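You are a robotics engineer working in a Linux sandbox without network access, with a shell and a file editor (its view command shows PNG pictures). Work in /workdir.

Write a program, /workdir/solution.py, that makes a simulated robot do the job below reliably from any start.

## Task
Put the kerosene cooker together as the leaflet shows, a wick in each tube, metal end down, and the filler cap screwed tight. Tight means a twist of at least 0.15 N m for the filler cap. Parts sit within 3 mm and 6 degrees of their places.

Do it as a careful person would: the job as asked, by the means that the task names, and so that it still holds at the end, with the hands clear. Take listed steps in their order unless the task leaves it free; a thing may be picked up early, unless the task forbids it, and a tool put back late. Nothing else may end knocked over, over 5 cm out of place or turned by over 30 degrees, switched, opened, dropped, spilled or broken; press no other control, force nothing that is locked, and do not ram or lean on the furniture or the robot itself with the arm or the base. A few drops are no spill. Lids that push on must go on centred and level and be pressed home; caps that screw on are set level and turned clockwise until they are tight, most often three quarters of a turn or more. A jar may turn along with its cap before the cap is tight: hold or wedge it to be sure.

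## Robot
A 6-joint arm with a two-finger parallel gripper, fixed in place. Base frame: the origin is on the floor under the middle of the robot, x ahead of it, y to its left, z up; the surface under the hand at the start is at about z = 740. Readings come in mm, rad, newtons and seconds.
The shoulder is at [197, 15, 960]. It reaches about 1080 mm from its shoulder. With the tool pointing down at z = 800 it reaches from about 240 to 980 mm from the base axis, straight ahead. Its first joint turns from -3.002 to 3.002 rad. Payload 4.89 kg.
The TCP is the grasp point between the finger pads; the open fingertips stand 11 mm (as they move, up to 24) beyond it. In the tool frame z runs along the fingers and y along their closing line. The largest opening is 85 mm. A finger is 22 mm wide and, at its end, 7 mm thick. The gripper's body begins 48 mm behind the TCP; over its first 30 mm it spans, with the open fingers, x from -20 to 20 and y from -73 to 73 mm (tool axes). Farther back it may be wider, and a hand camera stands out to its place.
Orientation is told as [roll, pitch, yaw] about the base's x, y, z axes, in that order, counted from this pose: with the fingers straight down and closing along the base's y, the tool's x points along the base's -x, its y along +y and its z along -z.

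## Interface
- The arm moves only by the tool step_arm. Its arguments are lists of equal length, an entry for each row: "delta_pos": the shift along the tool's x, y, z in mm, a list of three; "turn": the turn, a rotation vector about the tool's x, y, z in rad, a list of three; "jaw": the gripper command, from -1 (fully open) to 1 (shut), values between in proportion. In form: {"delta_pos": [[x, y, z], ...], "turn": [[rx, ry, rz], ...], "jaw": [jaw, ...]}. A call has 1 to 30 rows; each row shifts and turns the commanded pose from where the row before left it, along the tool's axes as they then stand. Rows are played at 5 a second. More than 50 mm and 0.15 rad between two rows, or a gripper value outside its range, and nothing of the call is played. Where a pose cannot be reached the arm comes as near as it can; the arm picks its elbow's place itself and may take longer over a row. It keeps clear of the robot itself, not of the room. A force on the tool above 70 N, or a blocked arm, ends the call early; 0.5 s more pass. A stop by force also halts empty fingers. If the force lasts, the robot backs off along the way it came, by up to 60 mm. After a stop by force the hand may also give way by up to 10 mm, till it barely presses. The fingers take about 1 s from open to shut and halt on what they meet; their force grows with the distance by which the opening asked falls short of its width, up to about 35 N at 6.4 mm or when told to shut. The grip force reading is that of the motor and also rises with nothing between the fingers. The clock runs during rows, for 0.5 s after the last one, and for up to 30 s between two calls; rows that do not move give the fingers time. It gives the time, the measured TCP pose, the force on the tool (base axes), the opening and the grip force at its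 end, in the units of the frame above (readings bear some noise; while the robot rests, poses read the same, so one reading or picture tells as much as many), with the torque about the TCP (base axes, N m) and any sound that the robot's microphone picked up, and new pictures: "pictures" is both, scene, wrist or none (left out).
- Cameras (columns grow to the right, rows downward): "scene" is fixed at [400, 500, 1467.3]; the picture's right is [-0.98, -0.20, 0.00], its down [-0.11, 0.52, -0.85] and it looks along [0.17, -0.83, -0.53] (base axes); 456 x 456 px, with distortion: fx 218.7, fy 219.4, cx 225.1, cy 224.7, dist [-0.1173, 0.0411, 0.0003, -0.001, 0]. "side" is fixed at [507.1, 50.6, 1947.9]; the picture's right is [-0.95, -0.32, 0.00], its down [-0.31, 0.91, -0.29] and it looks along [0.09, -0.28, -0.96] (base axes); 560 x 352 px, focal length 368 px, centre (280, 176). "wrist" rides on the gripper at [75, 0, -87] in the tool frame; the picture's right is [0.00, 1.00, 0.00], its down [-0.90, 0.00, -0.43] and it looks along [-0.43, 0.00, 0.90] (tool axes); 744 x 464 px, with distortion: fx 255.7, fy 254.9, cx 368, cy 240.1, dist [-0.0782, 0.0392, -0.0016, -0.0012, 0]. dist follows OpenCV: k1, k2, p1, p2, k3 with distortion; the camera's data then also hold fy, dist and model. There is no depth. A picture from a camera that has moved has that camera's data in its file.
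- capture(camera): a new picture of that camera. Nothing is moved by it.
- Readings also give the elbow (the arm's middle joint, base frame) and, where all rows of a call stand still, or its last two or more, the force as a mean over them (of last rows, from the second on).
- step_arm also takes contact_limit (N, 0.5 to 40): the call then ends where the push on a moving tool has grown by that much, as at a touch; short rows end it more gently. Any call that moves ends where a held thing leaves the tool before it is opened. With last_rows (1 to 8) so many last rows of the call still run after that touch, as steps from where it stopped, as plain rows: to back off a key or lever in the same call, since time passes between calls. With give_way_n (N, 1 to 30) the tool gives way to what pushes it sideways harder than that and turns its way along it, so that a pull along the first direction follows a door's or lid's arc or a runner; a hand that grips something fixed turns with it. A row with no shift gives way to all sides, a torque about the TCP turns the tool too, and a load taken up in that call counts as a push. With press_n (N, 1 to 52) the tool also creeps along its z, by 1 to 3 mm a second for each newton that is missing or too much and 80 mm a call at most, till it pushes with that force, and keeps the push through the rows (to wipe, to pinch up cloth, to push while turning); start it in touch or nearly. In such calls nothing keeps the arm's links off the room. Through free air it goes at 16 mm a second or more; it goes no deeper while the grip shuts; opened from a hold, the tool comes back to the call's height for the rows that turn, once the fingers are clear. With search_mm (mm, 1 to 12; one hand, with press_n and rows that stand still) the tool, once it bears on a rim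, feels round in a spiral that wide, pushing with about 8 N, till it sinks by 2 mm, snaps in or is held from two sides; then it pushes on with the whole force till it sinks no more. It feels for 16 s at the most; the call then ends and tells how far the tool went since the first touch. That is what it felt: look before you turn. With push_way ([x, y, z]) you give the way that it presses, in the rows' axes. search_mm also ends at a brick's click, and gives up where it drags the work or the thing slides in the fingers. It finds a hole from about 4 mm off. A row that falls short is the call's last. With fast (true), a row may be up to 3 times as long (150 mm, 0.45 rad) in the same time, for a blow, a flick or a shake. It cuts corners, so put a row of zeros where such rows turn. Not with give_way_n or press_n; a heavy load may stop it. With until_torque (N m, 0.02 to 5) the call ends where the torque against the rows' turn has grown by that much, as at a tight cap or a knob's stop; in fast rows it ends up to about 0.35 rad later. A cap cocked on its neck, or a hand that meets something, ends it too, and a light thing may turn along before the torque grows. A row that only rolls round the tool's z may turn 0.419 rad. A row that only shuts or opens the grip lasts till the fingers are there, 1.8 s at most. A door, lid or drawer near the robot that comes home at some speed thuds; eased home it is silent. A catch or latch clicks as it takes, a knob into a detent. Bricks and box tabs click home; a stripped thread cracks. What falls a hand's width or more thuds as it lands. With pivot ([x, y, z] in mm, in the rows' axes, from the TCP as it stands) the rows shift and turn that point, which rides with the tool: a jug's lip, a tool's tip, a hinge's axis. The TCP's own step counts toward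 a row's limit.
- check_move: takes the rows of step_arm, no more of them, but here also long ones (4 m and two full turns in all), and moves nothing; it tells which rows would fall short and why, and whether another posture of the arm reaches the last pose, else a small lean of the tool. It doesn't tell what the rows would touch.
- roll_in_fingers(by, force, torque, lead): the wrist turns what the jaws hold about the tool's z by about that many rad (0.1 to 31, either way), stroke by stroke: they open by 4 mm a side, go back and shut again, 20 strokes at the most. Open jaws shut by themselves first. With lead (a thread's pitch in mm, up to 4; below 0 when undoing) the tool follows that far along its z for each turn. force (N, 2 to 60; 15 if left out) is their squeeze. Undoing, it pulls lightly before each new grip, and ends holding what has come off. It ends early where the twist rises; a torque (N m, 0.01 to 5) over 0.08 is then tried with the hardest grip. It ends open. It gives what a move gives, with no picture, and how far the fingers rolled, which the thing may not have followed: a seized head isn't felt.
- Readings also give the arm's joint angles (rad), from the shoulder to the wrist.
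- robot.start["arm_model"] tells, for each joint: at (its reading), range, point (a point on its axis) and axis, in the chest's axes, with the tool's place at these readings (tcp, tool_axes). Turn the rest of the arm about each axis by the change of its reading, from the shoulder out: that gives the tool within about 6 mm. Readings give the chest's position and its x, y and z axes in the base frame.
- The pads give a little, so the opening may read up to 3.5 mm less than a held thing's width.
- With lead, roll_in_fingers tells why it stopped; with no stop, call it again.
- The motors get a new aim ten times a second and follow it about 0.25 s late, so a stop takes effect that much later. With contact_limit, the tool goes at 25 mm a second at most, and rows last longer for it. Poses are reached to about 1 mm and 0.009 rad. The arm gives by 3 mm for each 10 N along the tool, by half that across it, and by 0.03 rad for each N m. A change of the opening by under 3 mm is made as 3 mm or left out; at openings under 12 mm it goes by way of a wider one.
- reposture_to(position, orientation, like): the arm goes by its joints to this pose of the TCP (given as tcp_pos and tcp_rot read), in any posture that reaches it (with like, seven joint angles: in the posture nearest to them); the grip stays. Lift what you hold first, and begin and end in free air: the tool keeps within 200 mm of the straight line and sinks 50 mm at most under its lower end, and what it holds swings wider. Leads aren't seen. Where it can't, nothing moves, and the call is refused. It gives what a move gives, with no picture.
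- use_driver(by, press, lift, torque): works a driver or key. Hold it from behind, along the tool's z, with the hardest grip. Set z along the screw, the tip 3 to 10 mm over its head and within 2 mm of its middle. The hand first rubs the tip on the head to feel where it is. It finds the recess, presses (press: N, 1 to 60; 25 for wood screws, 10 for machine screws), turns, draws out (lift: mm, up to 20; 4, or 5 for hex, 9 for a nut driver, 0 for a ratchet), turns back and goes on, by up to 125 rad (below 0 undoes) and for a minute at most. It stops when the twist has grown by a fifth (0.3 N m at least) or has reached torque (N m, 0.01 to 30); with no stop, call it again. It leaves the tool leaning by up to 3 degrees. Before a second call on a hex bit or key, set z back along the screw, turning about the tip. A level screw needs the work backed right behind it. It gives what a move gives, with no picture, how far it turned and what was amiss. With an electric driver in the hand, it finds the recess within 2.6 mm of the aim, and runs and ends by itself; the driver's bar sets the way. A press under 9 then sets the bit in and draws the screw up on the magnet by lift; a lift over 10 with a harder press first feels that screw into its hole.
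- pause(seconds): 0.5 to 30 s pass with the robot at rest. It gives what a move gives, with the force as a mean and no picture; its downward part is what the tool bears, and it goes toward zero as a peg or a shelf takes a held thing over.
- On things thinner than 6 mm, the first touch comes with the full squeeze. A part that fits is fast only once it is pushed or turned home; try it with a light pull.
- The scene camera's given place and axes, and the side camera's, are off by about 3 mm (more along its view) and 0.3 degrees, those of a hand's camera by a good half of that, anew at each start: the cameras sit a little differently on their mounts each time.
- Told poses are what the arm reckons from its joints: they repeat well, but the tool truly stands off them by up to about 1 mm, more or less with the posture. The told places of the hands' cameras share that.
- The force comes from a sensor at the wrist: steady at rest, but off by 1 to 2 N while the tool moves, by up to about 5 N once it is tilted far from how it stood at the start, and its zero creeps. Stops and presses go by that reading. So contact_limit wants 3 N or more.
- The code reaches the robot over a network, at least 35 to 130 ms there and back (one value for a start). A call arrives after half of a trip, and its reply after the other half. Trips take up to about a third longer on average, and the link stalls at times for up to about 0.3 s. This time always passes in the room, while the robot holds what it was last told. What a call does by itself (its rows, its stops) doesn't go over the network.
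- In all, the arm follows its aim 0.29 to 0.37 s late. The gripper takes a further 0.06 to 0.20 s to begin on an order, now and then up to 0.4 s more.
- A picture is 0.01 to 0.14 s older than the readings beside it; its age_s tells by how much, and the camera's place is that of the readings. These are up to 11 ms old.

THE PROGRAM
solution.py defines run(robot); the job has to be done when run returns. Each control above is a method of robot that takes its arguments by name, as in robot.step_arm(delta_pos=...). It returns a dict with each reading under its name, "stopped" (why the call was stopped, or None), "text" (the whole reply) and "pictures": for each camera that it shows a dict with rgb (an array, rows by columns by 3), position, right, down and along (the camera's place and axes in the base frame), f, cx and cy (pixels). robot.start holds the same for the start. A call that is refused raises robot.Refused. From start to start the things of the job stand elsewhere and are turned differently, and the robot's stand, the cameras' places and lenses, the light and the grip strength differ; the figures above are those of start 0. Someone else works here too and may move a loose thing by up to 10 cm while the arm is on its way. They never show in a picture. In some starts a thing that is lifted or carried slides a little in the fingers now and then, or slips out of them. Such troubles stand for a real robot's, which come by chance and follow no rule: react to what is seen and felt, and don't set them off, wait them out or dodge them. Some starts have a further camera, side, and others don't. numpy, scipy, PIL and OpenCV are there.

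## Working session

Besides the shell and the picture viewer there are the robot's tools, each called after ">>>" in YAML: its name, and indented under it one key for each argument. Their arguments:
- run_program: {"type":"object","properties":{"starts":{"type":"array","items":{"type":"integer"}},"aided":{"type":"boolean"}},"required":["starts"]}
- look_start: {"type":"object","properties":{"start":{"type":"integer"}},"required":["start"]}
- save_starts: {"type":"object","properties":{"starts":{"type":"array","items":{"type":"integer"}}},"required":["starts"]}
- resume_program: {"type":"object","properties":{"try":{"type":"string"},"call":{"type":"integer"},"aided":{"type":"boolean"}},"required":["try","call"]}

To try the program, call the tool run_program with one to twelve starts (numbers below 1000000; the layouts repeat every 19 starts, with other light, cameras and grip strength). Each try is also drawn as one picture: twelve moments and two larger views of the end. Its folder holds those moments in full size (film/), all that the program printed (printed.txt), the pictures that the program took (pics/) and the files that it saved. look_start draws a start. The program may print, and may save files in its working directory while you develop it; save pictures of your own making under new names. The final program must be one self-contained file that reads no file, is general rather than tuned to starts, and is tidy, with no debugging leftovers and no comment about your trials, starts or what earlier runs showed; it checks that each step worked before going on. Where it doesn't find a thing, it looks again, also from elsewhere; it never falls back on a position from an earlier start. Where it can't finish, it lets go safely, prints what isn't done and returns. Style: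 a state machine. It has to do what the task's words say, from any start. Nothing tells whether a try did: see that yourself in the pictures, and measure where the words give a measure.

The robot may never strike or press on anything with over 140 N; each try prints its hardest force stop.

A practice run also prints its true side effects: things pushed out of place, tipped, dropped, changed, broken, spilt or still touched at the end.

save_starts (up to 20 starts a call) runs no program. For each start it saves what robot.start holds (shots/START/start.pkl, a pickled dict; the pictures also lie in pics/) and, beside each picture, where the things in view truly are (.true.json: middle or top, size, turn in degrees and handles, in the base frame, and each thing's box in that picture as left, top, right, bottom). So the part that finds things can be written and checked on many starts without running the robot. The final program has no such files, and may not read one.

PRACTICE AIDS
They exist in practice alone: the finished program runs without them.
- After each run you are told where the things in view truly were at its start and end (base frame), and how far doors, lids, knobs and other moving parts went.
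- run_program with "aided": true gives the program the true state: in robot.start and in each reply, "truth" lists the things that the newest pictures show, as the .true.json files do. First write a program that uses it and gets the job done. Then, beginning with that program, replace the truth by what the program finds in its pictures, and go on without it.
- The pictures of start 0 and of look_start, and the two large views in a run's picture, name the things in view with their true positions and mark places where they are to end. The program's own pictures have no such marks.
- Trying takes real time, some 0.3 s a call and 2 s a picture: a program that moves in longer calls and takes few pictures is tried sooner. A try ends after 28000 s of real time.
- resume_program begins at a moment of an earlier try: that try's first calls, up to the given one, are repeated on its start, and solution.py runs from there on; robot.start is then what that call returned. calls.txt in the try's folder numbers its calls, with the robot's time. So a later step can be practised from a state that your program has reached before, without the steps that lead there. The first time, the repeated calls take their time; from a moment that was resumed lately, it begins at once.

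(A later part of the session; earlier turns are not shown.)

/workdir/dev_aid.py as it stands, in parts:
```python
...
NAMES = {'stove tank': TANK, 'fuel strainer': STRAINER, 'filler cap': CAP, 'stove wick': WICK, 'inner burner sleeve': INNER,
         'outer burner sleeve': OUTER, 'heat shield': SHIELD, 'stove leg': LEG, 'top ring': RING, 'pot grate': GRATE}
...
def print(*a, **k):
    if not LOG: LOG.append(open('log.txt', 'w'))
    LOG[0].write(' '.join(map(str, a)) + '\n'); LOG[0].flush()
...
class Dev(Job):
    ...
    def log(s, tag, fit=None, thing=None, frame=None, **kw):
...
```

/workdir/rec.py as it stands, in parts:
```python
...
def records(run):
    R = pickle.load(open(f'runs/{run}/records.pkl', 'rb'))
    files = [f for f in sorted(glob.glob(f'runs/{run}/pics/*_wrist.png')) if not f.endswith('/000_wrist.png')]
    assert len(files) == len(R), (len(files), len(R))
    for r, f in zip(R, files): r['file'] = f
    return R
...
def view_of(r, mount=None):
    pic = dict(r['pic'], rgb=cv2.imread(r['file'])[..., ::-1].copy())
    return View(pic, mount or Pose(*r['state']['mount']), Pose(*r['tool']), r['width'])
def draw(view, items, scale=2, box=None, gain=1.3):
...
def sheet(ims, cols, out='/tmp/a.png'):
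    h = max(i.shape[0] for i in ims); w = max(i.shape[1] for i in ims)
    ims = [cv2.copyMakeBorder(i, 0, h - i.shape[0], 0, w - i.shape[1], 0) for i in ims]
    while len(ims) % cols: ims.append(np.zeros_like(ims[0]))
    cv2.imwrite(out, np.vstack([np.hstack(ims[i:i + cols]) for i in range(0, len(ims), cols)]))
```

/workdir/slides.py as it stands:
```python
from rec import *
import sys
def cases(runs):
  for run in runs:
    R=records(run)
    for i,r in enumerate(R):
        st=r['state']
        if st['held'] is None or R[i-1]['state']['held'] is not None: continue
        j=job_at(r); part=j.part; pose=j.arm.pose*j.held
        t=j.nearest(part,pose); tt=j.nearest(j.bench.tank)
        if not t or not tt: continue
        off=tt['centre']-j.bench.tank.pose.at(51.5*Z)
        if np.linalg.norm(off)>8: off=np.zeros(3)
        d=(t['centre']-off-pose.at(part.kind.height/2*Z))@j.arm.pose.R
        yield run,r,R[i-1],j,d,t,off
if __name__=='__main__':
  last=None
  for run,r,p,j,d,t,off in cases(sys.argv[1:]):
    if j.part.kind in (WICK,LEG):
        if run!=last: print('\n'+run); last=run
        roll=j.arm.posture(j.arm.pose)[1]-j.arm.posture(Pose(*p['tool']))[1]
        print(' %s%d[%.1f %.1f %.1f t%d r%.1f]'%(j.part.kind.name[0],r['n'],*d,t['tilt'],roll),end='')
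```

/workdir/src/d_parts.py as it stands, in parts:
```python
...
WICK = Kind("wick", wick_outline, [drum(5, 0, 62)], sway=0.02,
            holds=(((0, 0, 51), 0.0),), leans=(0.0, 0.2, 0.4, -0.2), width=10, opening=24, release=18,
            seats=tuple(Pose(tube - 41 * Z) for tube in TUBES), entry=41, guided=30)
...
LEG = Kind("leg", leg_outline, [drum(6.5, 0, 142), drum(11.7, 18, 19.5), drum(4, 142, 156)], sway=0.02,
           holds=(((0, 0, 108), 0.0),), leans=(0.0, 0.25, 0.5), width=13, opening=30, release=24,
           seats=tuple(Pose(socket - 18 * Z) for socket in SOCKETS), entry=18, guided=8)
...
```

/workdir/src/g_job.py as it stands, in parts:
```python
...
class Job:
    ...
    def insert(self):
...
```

>>> run_program:
  starts: [3,7,9,10,11,12,13,14,15,16,18]
  aided: true

```text
start 3: the program ran to its end; ended at 169 s after 85 calls; force stops 0; side effects: none; picture: runs/012_start3/film.png
truly, at the start (base frame, mm): stove tank middle [679.0, -219.0, 791.0], turned -137.0 degrees; stove wick middle [683.0, 41.0, 777.0], turned -144.0 degrees; stove wick middle [655.0, 21.0, 777.0], turned -144.0 degrees; stove wick middle [600.0, -19.0, 777.0], turned -144.0 degrees; stove wick middle [572.0, -38.0, 777.0], turned -144.0 degrees; stove wick middle [544.0, -58.0, 777.0], turned -144.0 degrees; inner burner sleeve middle [609.0, -421.0, 782.0], turned 33.0 degrees; outer burner sleeve middle [433.0, -298.0, 780.0], turned -139.0 degrees; heat shield middle [257.0, -437.0, 785.0], turned -135.0 degrees; stove leg middle [867.0, 215.0, 828.0], turned -147.0 degrees; stove leg middle [830.0, 191.0, 828.0], turned -147.0 degrees; stove leg middle [792.0, 166.0, 828.0], turned -147.0 degrees; top ring middle [945.0, 27.0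, 749.0], turned 48.0 degrees; pot grate middle [452.0, -555.0, 754.0], turned -6.0 degrees; fuel strainer middle [551.0, -386.0, 754.0], turned 146.0 degrees; filler cap middle [878.0, -181.0, 748.0], turned 106.0 degrees
truly, at the end (base frame, mm): stove tank middle [688.0, -154.0, 791.0], turned -136.0 degrees; stove wick middle [683.0, 41.0, 777.0], turned -144.0 degrees; stove wick middle [655.0, 21.0, 777.0], turned -144.0 degrees; stove wick middle [544.0, -58.0, 777.0], turned -144.0 degrees; inner burner sleeve middle [609.0, -421.0, 782.0], turned 33.0 degrees; outer burner sleeve middle [433.0, -298.0, 780.0], turned -139.0 degrees; heat shield middle [257.0, -437.0, 785.0], turned -135.0 degrees; stove leg middle [867.0, 215.0, 828.0], turned -147.0 degrees; stove leg middle [830.0, 191.0, 828.0], turned -147.0 degrees; stove leg middle [792.0, 166.0, 828.0], turned -147.0 degrees; top ring middle [952.0, 23.0, 749.0], turned 44.0 degrees; pot grate middle [452.0, -555.0, 754.0], turned -6.0 degrees; fuel strainer middle [551.0, -386.0, 754.0], turned 146.0 degrees; filler cap middle [878.0, -181.0, 748.0], turned 106.0 degrees; leaflet middle [1020.0, -373.0, 873.0], turned -137.0 degrees; leg holder middle [830.0, 191.0, 754.0], turned -57.0 degrees

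start 7: the program ran to its end; ended at 171 s after 83 calls; force stops 0; side effects: none; picture: runs/012_start7/film.png
truly, at the start (base frame, mm): stove tank middle [803.0, -184.0, 791.0], turned 47.0 degrees; stove wick middle [746.0, 70.0, 777.0], turned -137.0 degrees; stove wick middle [721.0, 47.0, 777.0], turned -137.0 degrees; stove wick middle [696.0, 24.0, 777.0], turned -137.0 degrees; stove wick middle [671.0, 1.0, 777.0], turned -137.0 degrees; stove wick middle [646.0, -22.0, 777.0], turned -137.0 degrees; inner burner sleeve middle [607.0, -332.0, 782.0], turned 159.0 degrees; outer burner sleeve middle [453.0, -264.0, 780.0], turned -48.0 degrees; heat shield middle [294.0, -510.0, 785.0], turned -105.0 degrees; stove leg middle [930.0, 192.0, 828.0], turned -151.0 degrees; stove leg middle [891.0, 170.0, 828.0], turned -151.0 degrees; stove leg middle [852.0, 148.0, 828.0], turned -151.0 degrees; top ring middle [1048.0, -12.0, 749.0], turned -142.0 degrees; pot grate middle [706.0, -500.0, 754.0], turned 98.0 degrees; fuel strainer middle [619.0, -138.0, 754.0], turned 1.0 degrees; filler cap middle [588.0, -215.0, 748.0], turned -144.0 degrees
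truly, at the end (base frame, mm): stove tank middle [803.0, -184.0, 791.0], turned 47.0 degrees; stove wick middle [771.0, 94.0, 777.0], turned -137.0 degrees; stove wick middle [746.0, 70.0, 777.0], turned -137.0 degrees; stove wick middle [721.0, 47.0, 777.0], turned -137.0 degrees; inner burner sleeve middle [607.0, -332.0, 782.0], turned 159.0 degrees; outer burner sleeve middle [453.0, -264.0, 780.0], turned -48.0 degrees; heat shield middle [294.0, -510.0, 785.0], turned -105.0 degrees; stove leg middle [930.0, 192.0, 828.0], turned -151.0 degrees; stove leg middle [891.0, 170.0, 828.0], turned -151.0 degrees; stove leg middle [852.0, 148.0, 828.0], turned -151.0 degrees; top ring middle [973.0, 24.0, 749.0], turned -140.0 degrees; pot grate middle [706.0, -500.0, 754.0], turned 98.0 degrees; fuel strainer middle [619.0, -138.0, 754.0], turned 1.0 degrees; filler cap middle [588.0, -215.0, 748.0], turned -144.0 degrees; leg holder middle [891.0, 170.0, 754.0], turned -61.0 degrees; wick holder middle [709.0, 36.0, 753.0], turned -137.0 degrees

start 9: the program ran to its end; ended at 170 s after 87 calls; force stops 0; side effects: none; picture: runs/012_start9/film.png
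truly, at the start (base frame, mm): stove tank middle [669.0, -283.0, 791.0], turned -132.0 degrees; stove wick middle [688.0, 12.0, 777.0], turned -136.0 degrees; stove wick middle [664.0, -11.0, 777.0], turned -136.0 degrees; stove wick middle [640.0, -35.0, 777.0], turned -136.0 degrees; stove wick middle [616.0, -59.0, 777.0], turned -136.0 degrees; stove wick middle [591.0, -83.0, 777.0], turned -136.0 degrees; stove wick middle [567.0, -107.0, 777.0], turned -136.0 degrees; inner burner sleeve middle [521.0, -489.0, 782.0], turned -51.0 degrees; outer burner sleeve middle [378.0, -383.0, 780.0], turned -163.0 degrees; heat shield middle [246.0, -523.0, 785.0], turned -18.0 degrees; stove leg middle [822.0, 148.0, 828.0], turned -130.0 degrees; stove leg middle [793.0, 114.0, 828.0], turned -130.0 degrees; stove leg middle [764.0, 79.0, 828.0], turned -130.0 degrees; top ring middle [912.0, -103.0, 749.0], turned -36.0 degrees; pot grate middle [605.0, -662.0, 754.0], turned 38.0 degrees; fuel strainer middle [482.0, -348.0, 754.0], turned -145.0 degrees
truly, at the end (base frame, mm): stove tank middle [669.0, -283.0, 791.0], turned -132.0 degrees; inner burner sleeve middle [521.0, -489.0, 782.0], turned -51.0 degrees; outer burner sleeve middle [378.0, -383.0, 780.0], turned -163.0 degrees; heat shield middle [246.0, -523.0, 785.0], turned -18.0 degrees; stove leg middle [822.0, 148.0, 828.0], turned -130.0 degrees; stove leg middle [793.0, 114.0, 828.0], turned -130.0 degrees; stove leg middle [764.0, 79.0, 828.0], turned -130.0 degrees; top ring middle [920.0, -105.0, 749.0], turned -32.0 degrees; pot grate middle [605.0, -662.0, 754.0], turned 38.0 degrees; fuel strainer middle [482.0, -348.0, 754.0], turned -145.0 degrees; filler cap middle [463.0, -213.0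, 748.0], turned -163.0 degrees; leg holder middle [793.0, 114.0, 754.0], turned -40.0 degrees; wick holder middle [628.0, -47.0, 753.0], turned -136.0 degrees; leaflet middle [1080.0, -313.0, 873.0], turned -139.0 degrees

start 10: the program ran to its end; ended at 165 s after 82 calls; force stops 0; side effects: none; picture: runs/012_start10/film.png
truly, at the start (base frame, mm): stove tank middle [767.0, -388.0, 791.0], turned -129.0 degrees; stove wick middle [753.0, -88.0, 777.0], turned -139.0 degrees; stove wick middle [728.0, -111.0, 777.0], turned -139.0 degrees; stove wick middle [702.0, -133.0, 777.0], turned -139.0 degrees; stove wick middle [677.0, -155.0, 777.0], turned -139.0 degrees; inner burner sleeve middle [637.0, -551.0, 782.0], turned -125.0 degrees; outer burner sleeve middle [438.0, -462.0, 780.0], turned -11.0 degrees; heat shield middle [324.0, -574.0, 785.0], turned -42.0 degrees; stove leg middle [899.0, 70.0, 828.0], turned -129.0 degrees; stove leg middle [870.0, 35.0, 828.0], turned -129.0 degrees; stove leg middle [842.0, 0.0, 828.0], turned -129.0 degrees; top ring middle [998.0, -126.0, 749.0], turned -44.0 degrees; pot grate middle [518.0, -684.0, 754.0], turned -102.0 degrees; fuel strainer middle [560.0, -420.0, 754.0], turned -138.0 degrees; filler cap middle [659.0, -224.0, 748.0], turned 70.0 degrees
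truly, at the end (base frame, mm): stove tank middle [767.0, -388.0, 791.0], turned -129.0 degrees; inner burner sleeve middle [637.0, -551.0, 782.0], turned -125.0 degrees; outer burner sleeve middle [438.0, -462.0, 780.0], turned -11.0 degrees; heat shield middle [324.0, -574.0, 785.0], turned -42.0 degrees; stove leg middle [899.0, 70.0, 828.0], turned -129.0 degrees; stove leg middle [870.0, 35.0, 828.0], turned -129.0 degrees; stove leg middle [842.0, 0.0, 828.0], turned -129.0 degrees; top ring middle [985.0, -131.0, 749.0], turned -37.0 degrees; pot grate middle [518.0, -684.0, 754.0], turned -102.0 degrees; fuel strainer middle [560.0, -420.0, 754.0], turned -138.0 degrees; filler cap middle [659.0, -224.0, 748.0], turned 70.0 degrees; wick holder middle [741.0, -99.0, 753.0], turned -139.0 degrees; leg holder middle [870.0, 35.0, 754.0], turned -39.0 degrees; leaflet middle [1097.0, -531.0, 873.0], turned -134.0 degrees

start 11: the program ran to its end; ended at 166 s after 83 calls; force stops 0; side effects: none; picture: runs/012_start11/film.png
truly, at the start (base frame, mm): stove tank middle [733.0, -176.0, 791.0], turned 124.0 degrees; stove wick middle [803.0, 167.0, 777.0], turned -136.0 degrees; stove wick middle [779.0, 143.0, 777.0], turned -136.0 degrees; stove wick middle [754.0, 120.0, 777.0], turned -136.0 degrees; stove wick middle [680.0, 49.0, 777.0], turned -136.0 degrees; inner burner sleeve middle [684.0, -451.0, 782.0], turned -157.0 degrees; outer burner sleeve middle [434.0, -274.0, 780.0], turned -7.0 degrees; heat shield middle [334.0, -455.0, 785.0], turned -163.0 degrees; stove leg middle [925.0, 276.0, 828.0], turned -134.0 degrees; stove leg middle [893.0, 244.0, 828.0], turned -134.0 degrees; stove leg middle [862.0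, 212.0, 828.0], turned -134.0 degrees; top ring middle [965.0, 31.0, 749.0], turned -66.0 degrees; pot grate middle [551.0, -588.0, 754.0], turned 11.0 degrees; fuel strainer middle [509.0, -150.0, 754.0], turned -47.0 degrees; filler cap middle [517.0, -393.0, 748.0], turned -84.0 degrees
truly, at the end (base frame, mm): stove tank middle [733.0, -176.0, 791.0], turned 124.0 degrees; stove wick middle [803.0, 167.0, 777.0], turned -136.0 degrees; stove wick middle [754.0, 120.0, 777.0], turned -136.0 degrees; inner burner sleeve middle [684.0, -451.0, 782.0], turned -157.0 degrees; outer burner sleeve middle [434.0, -274.0, 780.0], turned -7.0 degrees; heat shield middle [334.0, -455.0, 785.0], turned -163.0 degrees; stove leg middle [925.0, 276.0, 828.0], turned -134.0 degrees; stove leg middle [893.0, 244.0, 828.0], turned -134.0 degrees; stove leg middle [862.0, 212.0, 828.0], turned -134.0 degrees; top ring middle [952.0, -59.0, 749.0], turned -63.0 degrees; pot grate middle [551.0, -588.0, 754.0], turned 11.0 degrees; fuel strainer middle [509.0, -150.0, 754.0], turned -47.0 degrees; filler cap middle [517.0, -393.0, 748.0], turned -84.0 degrees; leg holder middle [893.0, 244.0, 754.0], turned -44.0 degrees; wick holder middle [742.0, 108.0, 753.0], turned -136.0 degrees; leaflet middle [1031.0, -310.0, 873.0], turned -140.0 degrees

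start 12: the program ran to its end; ended at 168 s after 87 calls; force stops 0; side effects: none; picture: runs/012_start12/film.png
truly, at the start (base frame, mm): stove tank middle [753.0, -292.0, 791.0], turned 137.0 degrees; stove wick middle [755.0, -5.0, 777.0], turned -130.0 degrees; stove wick middle [734.0, -31.0, 777.0], turned -130.0 degrees; stove wick middle [712.0, -57.0, 777.0], turned -130.0 degrees; stove wick middle [690.0, -83.0, 777.0], turned -130.0 degrees; stove wick middle [668.0, -109.0, 777.0], turned -130.0 degrees; stove wick middle [646.0, -135.0, 777.0], turned -130.0 degrees; inner burner sleeve middle [704.0, -512.0, 782.0], turned -163.0 degrees; outer burner sleeve middle [561.0, -407.0, 780.0], turned -137.0 degrees; heat shield middle [373.0, -459.0, 785.0], turned 97.0 degrees; stove leg middle [975.0, 210.0, 828.0], turned -138.0 degrees; stove leg middle [941.0, 179.0, 828.0], turned -138.0 degrees; stove leg middle [908.0, 149.0, 828.0], turned -138.0 degrees; top ring middle [970.0, -60.0, 749.0], turned -131.0 degrees; pot grate middle [498.0, -655.0, 754.0], turned -61.0 degrees; fuel strainer middle [579.0, -201.0, 754.0], turned -133.0 degrees
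truly, at the end (base frame, mm): stove tank middle [753.0, -292.0, 791.0], turned 137.0 degrees; stove wick middle [734.0, -31.0, 777.0], turned -130.0 degrees; inner burner sleeve middle [704.0, -512.0, 782.0], turned -163.0 degrees; outer burner sleeve middle [561.0, -407.0, 780.0], turned -137.0 degrees; heat shield middle [373.0, -459.0, 785.0], turned 97.0 degrees; stove leg middle [975.0, 210.0, 828.0], turned -138.0 degrees; stove leg middle [941.0, 179.0, 828.0], turned -138.0 degrees; stove leg middle [908.0, 149.0, 828.0], turned -138.0 degrees; top ring middle [979.0, -58.0, 749.0], turned -135.0 degrees; pot grate middle [498.0, -655.0, 754.0], turned -61.0 degrees; fuel strainer middle [579.0, -201.0, 754.0], turned -133.0 degrees; filler cap middle [497.0, -273.0, 748.0], turned -123.0 degrees; leaflet middle [1146.0, -354.0, 873.0], turned -135.0 degrees; wick holder middle [701.0, -70.0, 753.0], turned -130.0 degrees; leg holder middle [941.0, 179.0, 754.0], turned -48.0 degrees

start 13: the program ran to its end; ended at 181 s after 85 calls; force stops 0; side effects: none; picture: runs/012_start13/film.png
truly, at the start (base frame, mm): stove tank middle [804.0, -291.0, 791.0], turned -130.0 degrees; stove wick middle [857.0, 32.0, 777.0], turned -134.0 degrees; stove wick middle [833.0, 8.0, 777.0], turned -134.0 degrees; stove wick middle [809.0, -16.0, 777.0], turned -134.0 degrees; stove wick middle [785.0, -40.0, 777.0], turned -134.0 degrees; inner burner sleeve middle [835.0, -580.0, 782.0], turned 98.0 degrees; outer burner sleeve middle [543.0, -392.0, 780.0], turned -120.0 degrees; heat shield middle [412.0, -525.0, 785.0], turned -135.0 degrees; stove leg middle [1018.0, 128.0, 828.0], turned -137.0 degrees; stove leg middle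 [985.0, 97.0, 828.0], turned -137.0 degrees; stove leg middle [952.0, 67.0, 828.0], turned -137.0 degrees; top ring middle [1050.0, -112.0, 749.0], turned -54.0 degrees; pot grate middle [665.0, -687.0, 754.0], turned -102.0 degrees; fuel strainer middle [705.0, -136.0, 754.0], turned -119.0 degrees; filler cap middle [606.0, -203.0, 748.0], turned 27.0 degrees
truly, at the end (base frame, mm): stove tank middle [804.0, -291.0, 791.0], turned -130.0 degrees; stove wick middle [857.0, 32.0, 777.0], turned -134.0 degrees; stove wick middle [833.0, 8.0, 777.0], turned -134.0 degrees; stove wick middle [809.0, -16.0, 777.0], turned -134.0 degrees; stove wick middle [785.0, -40.0, 777.0], turned -134.0 degrees; stove wick middle [762.0, -65.0, 777.0], turned -134.0 degrees; inner burner sleeve middle [835.0, -580.0, 782.0], turned 98.0 degrees; outer burner sleeve middle [543.0, -392.0, 780.0], turned -120.0 degrees; heat shield middle [412.0, -525.0, 785.0], turned -135.0 degrees; stove leg middle [1018.0, 128.0, 828.0], turned -137.0 degrees; stove leg middle [985.0, 97.0, 828.0], turned -137.0 degrees; stove leg middle [952.0, 67.0, 828.0], turned -137.0 degrees; top ring middle [1053.0, -110.0, 749.0], turned -50.0 degrees; pot grate middle [665.0, -687.0, 754.0], turned -102.0 degrees; fuel strainer middle [705.0, -136.0, 754.0], turned -119.0 degrees; filler cap middle [606.0, -203.0, 748.0], turned 27.0 degrees

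start 14: the program ran to its end; ended at 169 s after 86 calls; force stops 0; side effects: none; picture: runs/012_start14/film.png
truly, at the start (base frame, mm): stove tank middle [694.0, -201.0, 791.0], turned -133.0 degrees; stove wick middle [774.0, 147.0, 777.0], turned -138.0 degrees; stove wick middle [749.0, 125.0, 777.0], turned -138.0 degrees; stove wick middle [724.0, 102.0, 777.0], turned -138.0 degrees; stove wick middle [699.0, 79.0, 777.0], turned -138.0 degrees; stove wick middle [673.0, 56.0, 777.0], turned -138.0 degrees; stove wick middle [648.0, 33.0, 777.0], turned -138.0 degrees; inner burner sleeve middle [554.0, -389.0, 782.0], turned 44.0 degrees; outer burner sleeve middle [454.0, -341.0, 780.0], turned -141.0 degrees; heat shield middle [354.0, -464.0, 785.0], turned -146.0 degrees; stove leg middle [881.0, 251.0, 828.0], turned -139.0 degrees; stove leg middle [847.0, 222.0, 828.0], turned -139.0 degrees; stove leg middle [812.0, 192.0, 828.0], turned -139.0 degrees; top ring middle [946.0, 26.0, 749.0], turned -118.0 degrees; pot grate middle [672.0, -571.0, 754.0], turned -1.0 degrees; fuel strainer middle [577.0, -74.0, 754.0], turned 125.0 degrees
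truly, at the end (base frame, mm): stove tank middle [694.0, -201.0, 791.0], turned -133.0 degrees; inner burner sleeve middle [554.0, -389.0, 782.0], turned 44.0 degrees; outer burner sleeve middle [454.0, -341.0, 780.0], turned -141.0 degrees; heat shield middle [354.0, -464.0, 785.0], turned -146.0 degrees; stove leg middle [881.0, 251.0, 828.0], turned -139.0 degrees; stove leg middle [847.0, 222.0, 828.0], turned -139.0 degrees; stove leg middle [812.0, 192.0, 828.0], turned -139.0 degrees; top ring middle [955.0, 19.0, 749.0], turned -123.0 degrees; pot grate middle [672.0, -571.0, 754.0], turned -1.0 degrees; fuel strainer middle [577.0, -74.0, 754.0], turned 125.0 degrees; filler cap middle [458.0, -187.0, 748.0], turned -131.0 degrees; leaflet middle [1136.0, -175.0, 873.0], turned -133.0 degrees; wick holder middle [711.0, 90.0, 753.0], turned -138.0 degrees; leg holder middle [847.0, 222.0, 754.0], turned -49.0 degrees

start 15: the program ran to its end; ended at 170 s after 87 calls; force stops 0; side effects: none; picture: runs/012_start15/film.png
truly, at the start (base frame, mm): stove tank middle [728.0, -234.0, 791.0], turned -135.0 degrees; stove wick middle [784.0, 99.0, 777.0], turned -140.0 degrees; stove wick middle [758.0, 77.0, 777.0], turned -140.0 degrees; stove wick middle [732.0, 55.0, 777.0], turned -140.0 degrees; stove wick middle [707.0, 33.0, 777.0], turned -140.0 degrees; stove wick middle [681.0, 11.0, 777.0], turned -140.0 degrees; stove wick middle [655.0, -11.0, 777.0], turned -140.0 degrees; inner burner sleeve middle [528.0, -326.0, 782.0], turned 130.0 degrees; outer burner sleeve middle [402.0, -280.0, 780.0], turned -106.0 degrees; heat shield middle [449.0, -530.0, 785.0], turned -106.0 degrees; stove leg middle [890.0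, 220.0, 828.0], turned -136.0 degrees; stove leg middle [858.0, 189.0, 828.0], turned -136.0 degrees; stove leg middle [826.0, 157.0, 828.0], turned -136.0 degrees; top ring middle [940.0, -21.0, 749.0], turned -115.0 degrees; pot grate middle [693.0, -606.0, 754.0], turned -85.0 degrees; fuel strainer middle [526.0, -143.0, 754.0], turned -37.0 degrees
truly, at the end (base frame, mm): stove tank middle [728.0, -234.0, 791.0], turned -135.0 degrees; stove wick middle [784.0, 99.0, 777.0], turned -140.0 degrees; stove wick middle [707.0, 33.0, 777.0], turned -140.0 degrees; inner burner sleeve middle [528.0, -326.0, 782.0], turned 130.0 degrees; outer burner sleeve middle [402.0, -280.0, 780.0], turned -106.0 degrees; heat shield middle [449.0, -530.0, 785.0], turned -106.0 degrees; stove leg middle [890.0, 220.0, 828.0], turned -136.0 degrees; stove leg middle [858.0, 189.0, 828.0], turned -136.0 degrees; stove leg middle [826.0, 157.0, 828.0], turned -136.0 degrees; top ring middle [936.0, -22.0, 749.0], turned -119.0 degrees; pot grate middle [693.0, -606.0, 754.0], turned -85.0 degrees; fuel strainer middle [526.0, -143.0, 754.0], turned -37.0 degrees; filler cap middle [632.0, -92.0, 748.0], turned -32.0 degrees; leg holder middle [858.0, 189.0, 754.0], turned -46.0 degrees; wick holder middle [720.0, 44.0, 753.0], turned -140.0 degrees; leaflet middle [1129.0, -265.0, 873.0], turned -129.0 degrees

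start 16: the program ran to its end; ended at 152 s after 74 calls; force stops 0; side effects: none; picture: runs/012_start16/film.png
truly, at the start (base frame, mm): stove tank middle [836.0, -297.0, 791.0], turned 124.0 degrees; stove wick middle [824.0, -49.0, 777.0], turned -137.0 degrees; stove wick middle [799.0, -72.0, 777.0], turned -137.0 degrees; stove wick middle [774.0, -95.0, 777.0], turned -137.0 degrees; stove wick middle [724.0, -141.0, 777.0], turned -137.0 degrees; stove wick middle [699.0, -164.0, 777.0], turned -137.0 degrees; inner burner sleeve middle [681.0, -551.0, 782.0], turned 111.0 degrees; outer burner sleeve middle [509.0, -387.0, 780.0], turned 30.0 degrees; heat shield middle [407.0, -552.0, 785.0], turned -126.0 degrees; stove leg middle [959.0, 125.0, 828.0], turned -126.0 degrees; stove leg middle [933.0, 88.0, 828.0], turned -126.0 degrees; stove leg middle [907.0, 52.0, 828.0], turned -126.0 degrees; top ring middle [1076.0, -50.0, 749.0], turned -48.0 degrees; pot grate middle [613.0, -738.0, 754.0], turned 11.0 degrees; fuel strainer middle [640.0, -407.0, 754.0], turned 47.0 degrees; filler cap middle [572.0, -256.0, 748.0], turned -170.0 degrees
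truly, at the end (base frame, mm): stove tank middle [836.0, -297.0, 791.0], turned 124.0 degrees; stove wick middle [824.0, -49.0, 777.0], turned -137.0 degrees; stove wick middle [799.0, -72.0, 777.0], turned -137.0 degrees; stove wick middle [774.0, -95.0, 777.0], turned -137.0 degrees; stove wick middle [749.0, -118.0, 777.0], turned -137.0 degrees; stove wick middle [724.0, -141.0, 777.0], turned -137.0 degrees; stove wick middle [699.0, -164.0, 777.0], turned -137.0 degrees; inner burner sleeve middle [681.0, -551.0, 782.0], turned 111.0 degrees; outer burner sleeve middle [509.0, -387.0, 780.0], turned 30.0 degrees; heat shield middle [407.0, -552.0, 785.0], turned -126.0 degrees; stove leg middle [959.0, 125.0, 828.0], turned -126.0 degrees; stove leg middle [933.0, 88.0, 828.0], turned -126.0 degrees; stove leg middle [907.0, 52.0, 828.0], turned -126.0 degrees; top ring middle [1159.0, -29.0, 749.0], turned -48.0 degrees; pot grate middle [613.0, -738.0, 754.0], turned 11.0 degrees; fuel strainer middle [640.0, -407.0, 754.0], turned 47.0 degrees

start 18: the program ran to its end; ended at 171 s after 88 calls; force stops 0; side effects: none; picture: runs/012_start18/film.png
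truly, at the start (base frame, mm): stove tank middle [772.0, -267.0, 791.0], turned -32.0 degrees; stove wick middle [847.0, 78.0, 777.0], turned -137.0 degrees; stove wick middle [822.0, 54.0, 777.0], turned -137.0 degrees; stove wick middle [797.0, 31.0, 777.0], turned -137.0 degrees; stove wick middle [772.0, 8.0, 777.0], turned -137.0 degrees; stove wick middle [747.0, -15.0, 777.0], turned -137.0 degrees; stove wick middle [722.0, -38.0, 777.0], turned -137.0 degrees; inner burner sleeve middle [564.0, -393.0, 782.0], turned 101.0 degrees; outer burner sleeve middle [486.0, -296.0, 780.0], turned -146.0 degrees; heat shield middle [378.0, -489.0, 785.0], turned 105.0 degrees; stove leg middle [942.0, 184.0, 828.0], turned -135.0 degrees; stove leg middle [910.0, 152.0, 828.0], turned -135.0 degrees; stove leg middle [878.0, 120.0, 828.0], turned -135.0 degrees; top ring middle [1033.0, -15.0, 749.0], turned 122.0 degrees; pot grate middle [665.0, -584.0, 754.0], turned -172.0 degrees; fuel strainer middle [662.0, -103.0, 754.0], turned 176.0 degrees
truly, at the end (base frame, mm): stove tank middle [772.0, -267.0, 791.0], turned -32.0 degrees; stove wick middle [847.0, 78.0, 777.0], turned -137.0 degrees; stove wick middle [822.0, 54.0, 777.0], turned -137.0 degrees; stove wick middle [797.0, 31.0, 777.0], turned -137.0 degrees; stove wick middle [772.0, 8.0, 777.0], turned -137.0 degrees; stove wick middle [747.0, -15.0, 777.0], turned -137.0 degrees; stove wick middle [722.0, -38.0, 777.0], turned -137.0 degrees; inner burner sleeve middle [564.0, -393.0, 782.0], turned 101.0 degrees; outer burner sleeve middle [486.0, -296.0, 780.0], turned -146.0 degrees; heat shield middle [378.0, -489.0, 785.0], turned 105.0 degrees; stove leg middle [942.0, 184.0, 828.0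], turned -135.0 degrees; stove leg middle [910.0, 152.0, 828.0], turned -135.0 degrees; stove leg middle [878.0, 120.0, 828.0], turned -135.0 degrees; top ring middle [1030.0, -14.0, 749.0], turned 123.0 degrees; pot grate middle [665.0, -584.0, 754.0], turned -172.0 degrees; fuel strainer middle [662.0, -103.0, 754.0], turned 176.0 degrees
```

```bash
cd /workdir; python3 - <<'E'
import re,glob
for s in (3,7,9,10,11,12,13,14,15,16,18):
    out=[]
    for l in open(f'runs/012_start{s}/log.txt'):
        m=re.match(r'\d+ (wall low|wall|band) (\w+) w (\S+) gf (\S+) F \[(.*?)\] T \[(.*?)\] slid (\[.*?\]|None) (.*)',l)
        if m and m[2] in('shut','lifted','paused','shaken'):
            sl=[round(float(x)) for x in m[7].strip('[]').split()] if m[7]!='None' else None
            out.append(f"{m[1][0]+m[1][-1] if m[2]=='shut' else ''} {m[2][:2]} w{m[3]}"+(f" g{float(m[4]):.0f} Fz{m[5].split()[2]}" if m[2]=='shut' else f" {str(sl).replace(' ','')} t{m[8][1:2]}"))
        elif '!!' in l: out.append(l.strip()[-90:-45])
    print(s,'|'.join(out).replace('|bd','\n    bd').replace('|ww','\n    ww'))
E
```

```text
3 wl sh w4.4 g18 Fz0.3| li w5.2 [-1,0,15] t7| pa w5.2 [-1,0,16] t7| sh w4.8 [-2,0,17] t6| sh w4.8 [-2,0,18] t6
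    bd sh w50.0 g19 Fz0.4| li w50.0 [1,0,1] t0| pa w50.0 [1,0,1] t0| sh w50.0 [1,1,1] t0| sh w50.0 [0,0,2] t0
    ww sh w3.6 g16 Fz4.3| li w4.8 [-3,-2,15] t7| pa w4.8 [-3,-2,14] t6| sh w4.4 [-3,-2,15] t6| sh w4.0 [-2,-2,16] t5
7 wl sh w4.1 g17 Fz2.3| li w4.8 [-4,2,14] t7| pa w4.8 [-4,2,14] t7| sh w4.4 [-4,1,16] t6| sh w4.1 [-4,1,17] t5
    bd sh w49.6 g20 Fz1.7| li w49.6 [1,0,0] t0| pa w49.6 [1,1,0] t0| sh w49.6 [0,0,4] t3| sh w49.6 [0,0,4] t3
    ww sh w0.0 g16 Fz0.8| li w0.0 [27,83,27] t0| pa w0.0 [27,83,27] t0
9 wl sh w3.2 g28 Fz0.5| li w3.2 [-5,0,4] t2| pa w3.2 [-5,0,5] t2| sh w3.2 [-5,0,5] t2| sh w3.2 [-4,0,5] t2
    bd sh w49.0 g32 Fz1.7| li w49.0 [1,1,0] t0| pa w49.0 [1,1,0] t0| sh w49.0 [2,1,1] t0| sh w49.0 [1,1,1] t0
    ww sh w2.9 g28 Fz2.3| li w3.2 [1,1,4] t2| pa w3.2 [1,0,5] t2| sh w3.2 [1,1,5] t2| sh w3.6 [1,2,17] t5
10 wl sh w4.4 g22 Fz-0.3| li w5.3 [0,-1,10] t5| pa w5.3 [0,-1,11] t5| sh w5.3 [2,-1,16] t7| sh w4.8 [2,-1,17] t6
    bd sh w49.9 g23 Fz0.9| li w47.1 [7,5,24] t2| pa w0.0 [7,5,29] t0|stopped in row 1: the held thing left the too
    ww sh w2.8 g19 Fz0.6| li w3.7 [-1,-1,10] t5| pa w3.9 [-1,-1,11] t5| sh w3.9 [-1,-1,15] t6| sh w3.7 [-2,-2,16] t6
11 wl sh w3.9 g25 Fz1.7| li w4.5 [3,0,6] t2| pa w4.5 [2,0,7] t3| sh w4.5 [2,0,6] t2| sh w3.9 [1,0,6] t2
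    bd sh w0.0 g23 Fz6.9| li w0.0 [1,-83,25] t0| pa w0.0 [1,-83,25] t0
    ww sh w3.3 g24 Fz3.1| li w3.6 [-4,0,5] t2| pa w3.6 [-4,0,5] t3| sh w3.6 [-4,0,6] t3| sh w3.6 [-4,0,5] t3
12 wl sh w4.5 g23 Fz0.4| li w4.5 [-2,0,5] t2| pa w4.8 [-1,0,6] t3| sh w5.1 [-1,-1,12] t5| sh w5.1 [-2,-2,16] t6
    bd sh w49.9 g25 Fz1.8| li w49.9 [1,-2,0] t0| pa w49.9 [1,-2,0] t0| sh w49.9 [2,-2,0] t0| sh w49.9 [1,-2,0] t0
    ww sh w3.8 g22 Fz3.1| li w4.5 [-3,-2,5] t2| pa w4.5 [-2,-2,6] t3| sh w4.8 [-1,-2,9] t4| sh w4.8 [-2,-3,15] t6
13 wl sh w4.4 g36 Fz0.1| li w4.4 [-1,0,3] t2| pa w4.4 [0,1,4] t2| sh w4.4 [-1,1,4] t2| sh w4.4 [-2,1,9] t3
    bd sh w49.2 g38 Fz3.8| li w49.2 [0,0,1] t0| pa w49.2 [0,0,0] t0| sh w49.2 [1,0,0] t0| sh w49.2 [1,0,1] t0
    ww sh w3.9 g36 Fz3.6| li w3.9 [-3,0,3] t1| pa w3.9 [-3,0,3] t2| sh w3.9 [-4,0,4] t2| sh w3.9 [-3,-1,4] t2
14 wl sh w4.1 g28 Fz0.2| li w4.1 [-3,-1,3] t2| pa w4.1 [-3,-1,4] t2| sh w4.3 [-3,0,5] t2| sh w4.3 [-3,-1,5] t2
    bd sh w49.6 g30 Fz0.7| li w49.6 [1,0,0] t0| pa w49.6 [1,0,0] t0| sh w49.6 [1,0,1] t0| sh w49.6 [1,0,1] t0
    ww sh w3.2 g26 Fz2.7| li w3.2 [-5,-1,4] t2| pa w3.2 [-5,-1,4] t2| sh w3.2 [-4,-1,5] t2| sh w3.2 [-4,-1,4] t2
15 wl sh w4.5 g34 Fz2.3| li w4.5 [1,0,2] t1| pa w4.5 [1,0,3] t2| sh w4.8 [2,0,3] t2| sh w4.8 [1,-1,3] t2
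    bd sh w50.4 g36 Fz3.9| li w49.9 [0,0,0] t0| pa w49.9 [0,0,0] t0| sh w49.9 [-1,0,-1] t0| sh w49.9 [-1,-1,0] t0
    ww sh w4.0 g34 Fz1.2| li w4.5 [2,0,2] t1| pa w4.5 [3,0,2] t2| sh w4.5 [2,0,3] t2| sh w4.5 [3,1,3] t2
16 wl sh w0.0 g31 Fz0.3| li w0.0 [-48,-70,28] t0| pa w0.0 [-48,-70,28] t0
    bd sh w0.0 g34 Fz0.3| li w0.0 [0,0,27] t0| pa w0.0 [0,0,27] t0
    ww sh w0.0 g34 Fz0.4| li w0.0 [-1,1,29] t0| pa w0.0 [-1,1,29] t0
18 wl sh w2.8 g36 Fz1.2| li w3.2 [3,-1,4] t2| pa w3.2 [4,-1,5] t2| sh w3.2 [4,-1,5] t2| sh w3.2 [3,0,5] t2
    bd sh w49.1 g38 Fz3.9| li w49.1 [1,-1,1] t1| pa w49.1 [1,-1,1] t1| sh w49.1 [1,0,1] t0| sh w49.1 [2,-1,2] t0
    ww sh w2.8 g35 Fz5.4| li w3.2 [3,0,4] t2| pa w3.2 [3,0,5] t2| sh w3.2 [3,-1,5] t2| sh w3.2 [3,-1,5] t2
```

```bash
cd /workdir
cat > /tmp/v.py <<'E'
import sys; sys.path.insert(0,'/workdir')
from slides import *
ims=[]
for run,r,p,j,d,t,off in cases(['011_start0','011_start1','011_start3']):
    if j.part.kind is LEG:
        v=view_of(r); pose=j.arm.pose*j.held
        ims.append(draw(v,[],3,(325,120,411,300),1.6))
ims2=[]
for run,r,p,j,d,t,off in cases(['011_start0','011_start1','011_start3']):
    if j.part.kind is LEG:
        v=view_of(r); pose=j.arm.pose*j.held
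        ims2.append(draw(v,[(leg_outline,pose,[(pose,LEG.drums)])],3,(325,120,411,300),1.6))
sheet([ims[k] for k in (0,2,3,5,6,8)]+[ims2[k] for k in (0,2,3,5,6,8)],6)
E
python3 /tmp/v.py
```

```text
(no output)
```

View /tmp/a.png

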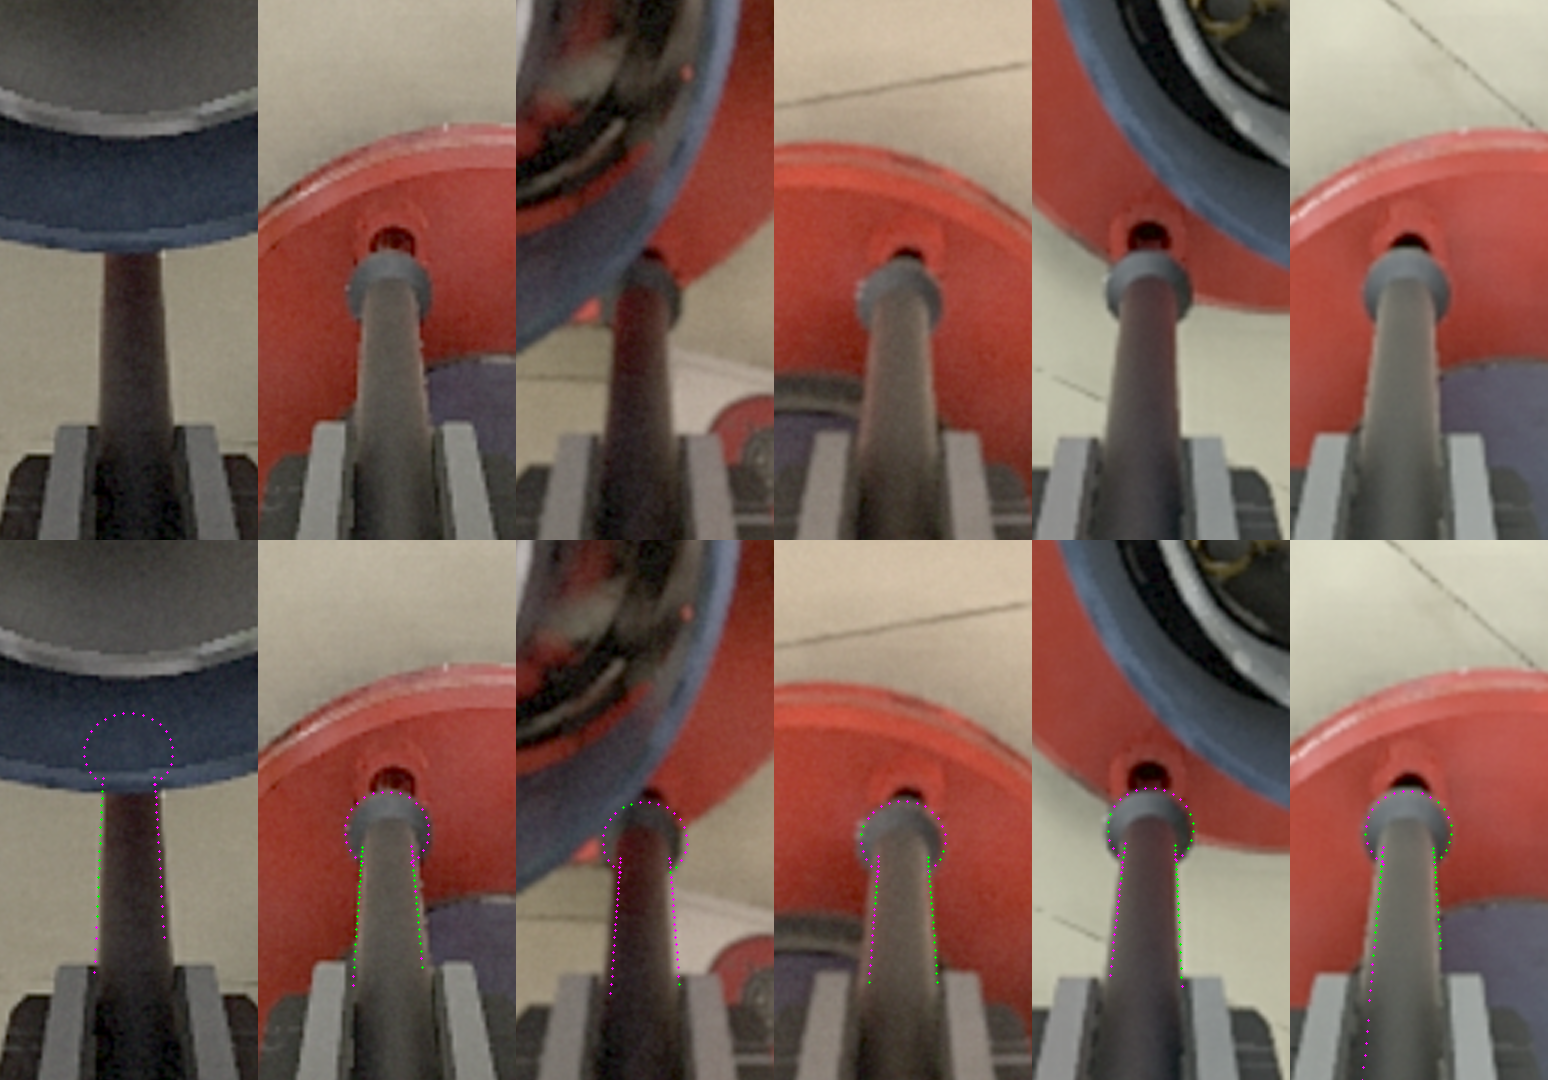

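```bash
cd /workdir; cat > /tmp/v.py <<'E'
import sys; sys.path.insert(0,'/workdir')
from slides import *
ims=[];ims2=[]
C=[c for c in cases(['011_start0','011_start1','011_start3','011_start6','011_start7','010_start8']) if c[3].part.kind is WICK]
for k in (1,8,15,19,28,34):
    run,r,p,j,d,t,off=C[k]
    v=view_of(r); pose=j.arm.pose*j.held
    ims.append(draw(v,[],4,(336,130,400,270),1.3)); ims2.append(draw(v,[(wick_outline,pose,[(pose,WICK.drums)])],4,(336,130,400,270),1.3))
sheet(ims+ims2,6)
E
python3 /tmp/v.py
```

```text
(no output)
```

View /tmp/a.png

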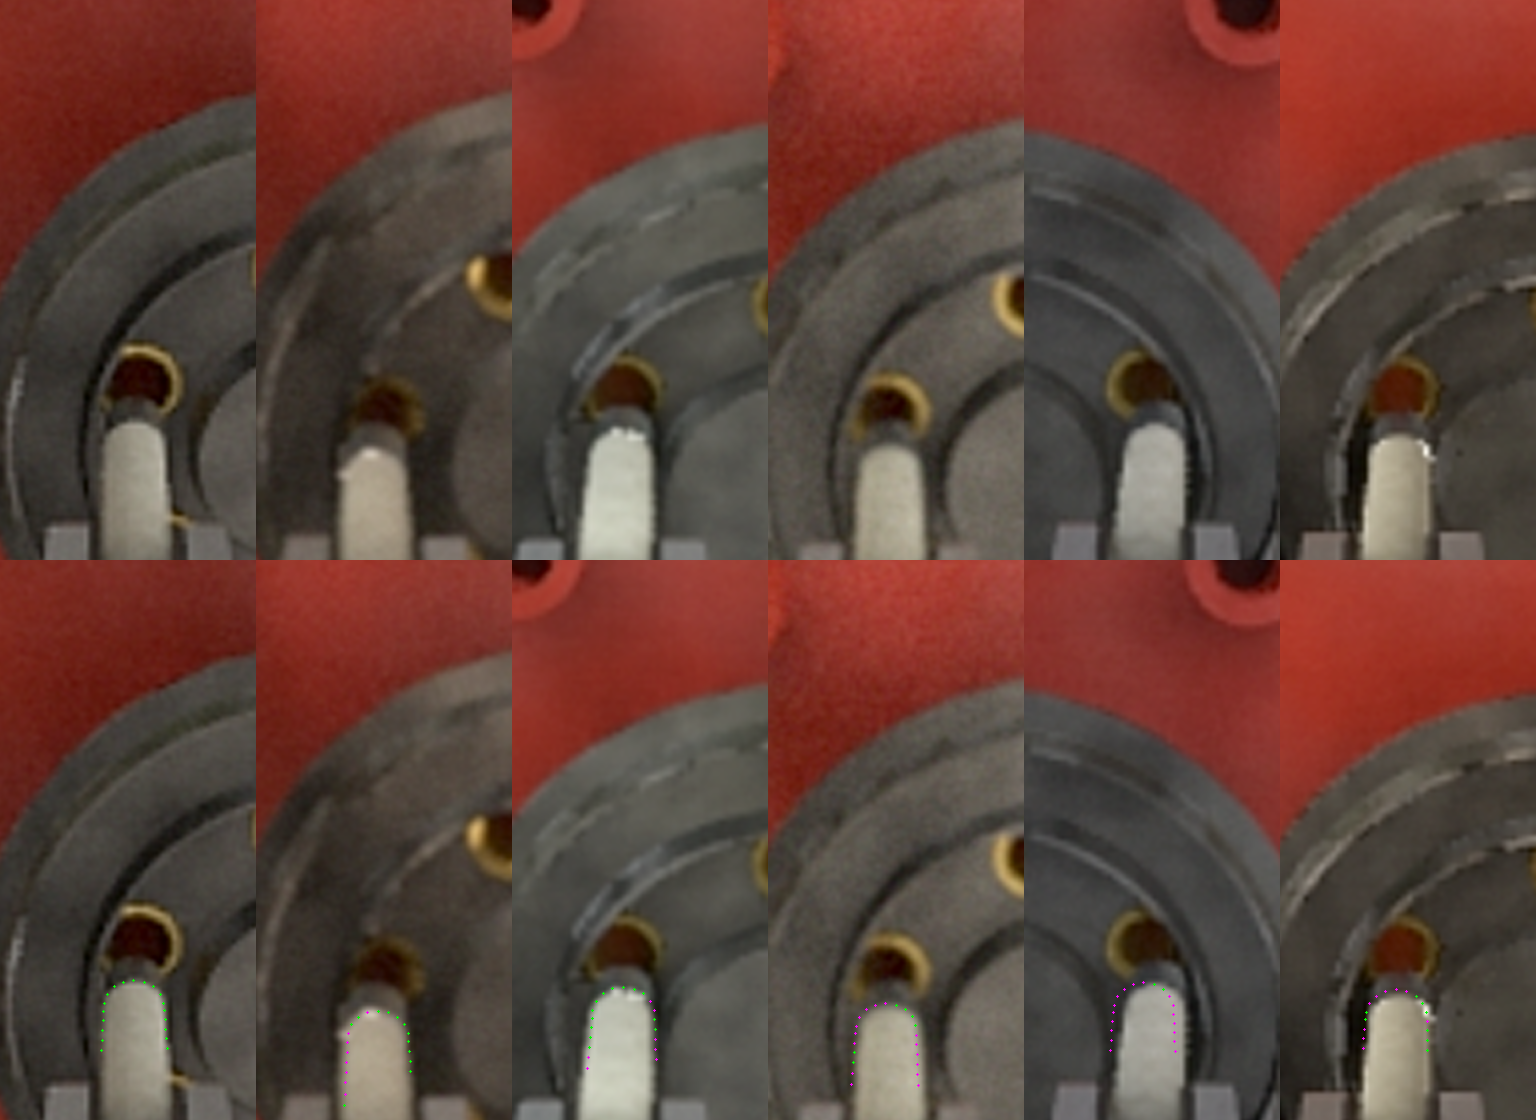

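```bash
cd /workdir; python3 - <<'E'
from rec import *
seen={}
for run in ('012_start7','012_start9','012_start3'):
    for r in records(run):
        for t in r['truth']: seen.setdefault(t['name'],t)
for n,t in seen.items():
    if n not in NAMES: print(n,{k:v for k,v in t.items() if k in('centre','size','yaw','tilt','foot_top_z')})
R=records('012_start3'); last=None
for r in R:
    for t in r['truth']:
        if t['name']=='stove tank' and t['centre']!=last: print(r['n'],t['centre'],r['tool'][0].round()); last=t['centre']
E
grep -h "route gap" runs/01[01]_*/log.txt | awk '{print int($5/5)*5}' | sort -n | uniq -c | tr '\n' ' '; grep -h "rolled" runs/011_*/log.txt | sed 's/.*off//' | cut -c1-170; ls runs/01[01]*/records.pkl | wc -l
```

```text
wick holder {'centre': [709.0, 36.0, 753.0], 'size': [200.0, 45.0, 26.0], 'yaw': -137.0, 'tilt': 0, 'foot_top_z': [740.0, 766.0]}
leg holder {'centre': [891.0, 170.0, 754.0], 'size': [50.0, 130.0, 28.0], 'yaw': -61.0, 'tilt': 0, 'foot_top_z': [740.0, 768.0]}
leaflet {'centre': [1146.0, -316.0, 873.0], 'size': [420.0, 193.0, 265.0], 'yaw': -135.0, 'tilt': 0, 'foot_top_z': [740.0, 1005.0]}
2 [679.0, -219.0, 791.0] [ 288. -488. 1069.]
29 [688.0, -154.0, 791.0] [924. -86. 804.]
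      1 10       1 15      64 25      72 30      91 35      60 40      76 45  [-1.5   1.52 -2.7 ] text {'stopped': 'the twist at the wrist rose to the torque asked for', 'fingers rolled': 13.352, 'strokes': 6}
 [-0.48 -2.23 -2.81] text {'stopped': 'the twist at the wrist rose to the torque asked for', 'fingers rolled': 13.16, 'strokes': 6}
 [ 0.94  1.33 -3.39] text {'stopped': None, 'fingers rolled': 13.771, 'strokes': 7}
 [ 1.96  0.37 -6.39] text {'stopped': 'the twist at the wrist rose to the torque asked for', 'fingers rolled': 12.95, 'strokes': 6}
 [ 3.35  0.48 -4.16] text {'stopped': 'the twist at the wrist rose to the torque asked for', 'fingers rolled': 12.846, 'strokes': 6}
 [-0.9  -1.92 -3.17] text {'stopped': 'the twist at the wrist rose to the torque asked for', 'fingers rolled': 12.898, 'strokes': 6}
 [ 3.99  1.46 -3.52] text {'stopped': 'the twist at the wrist rose to the torque asked for', 'fingers rolled': 12.828, 'strokes': 6}
10
```

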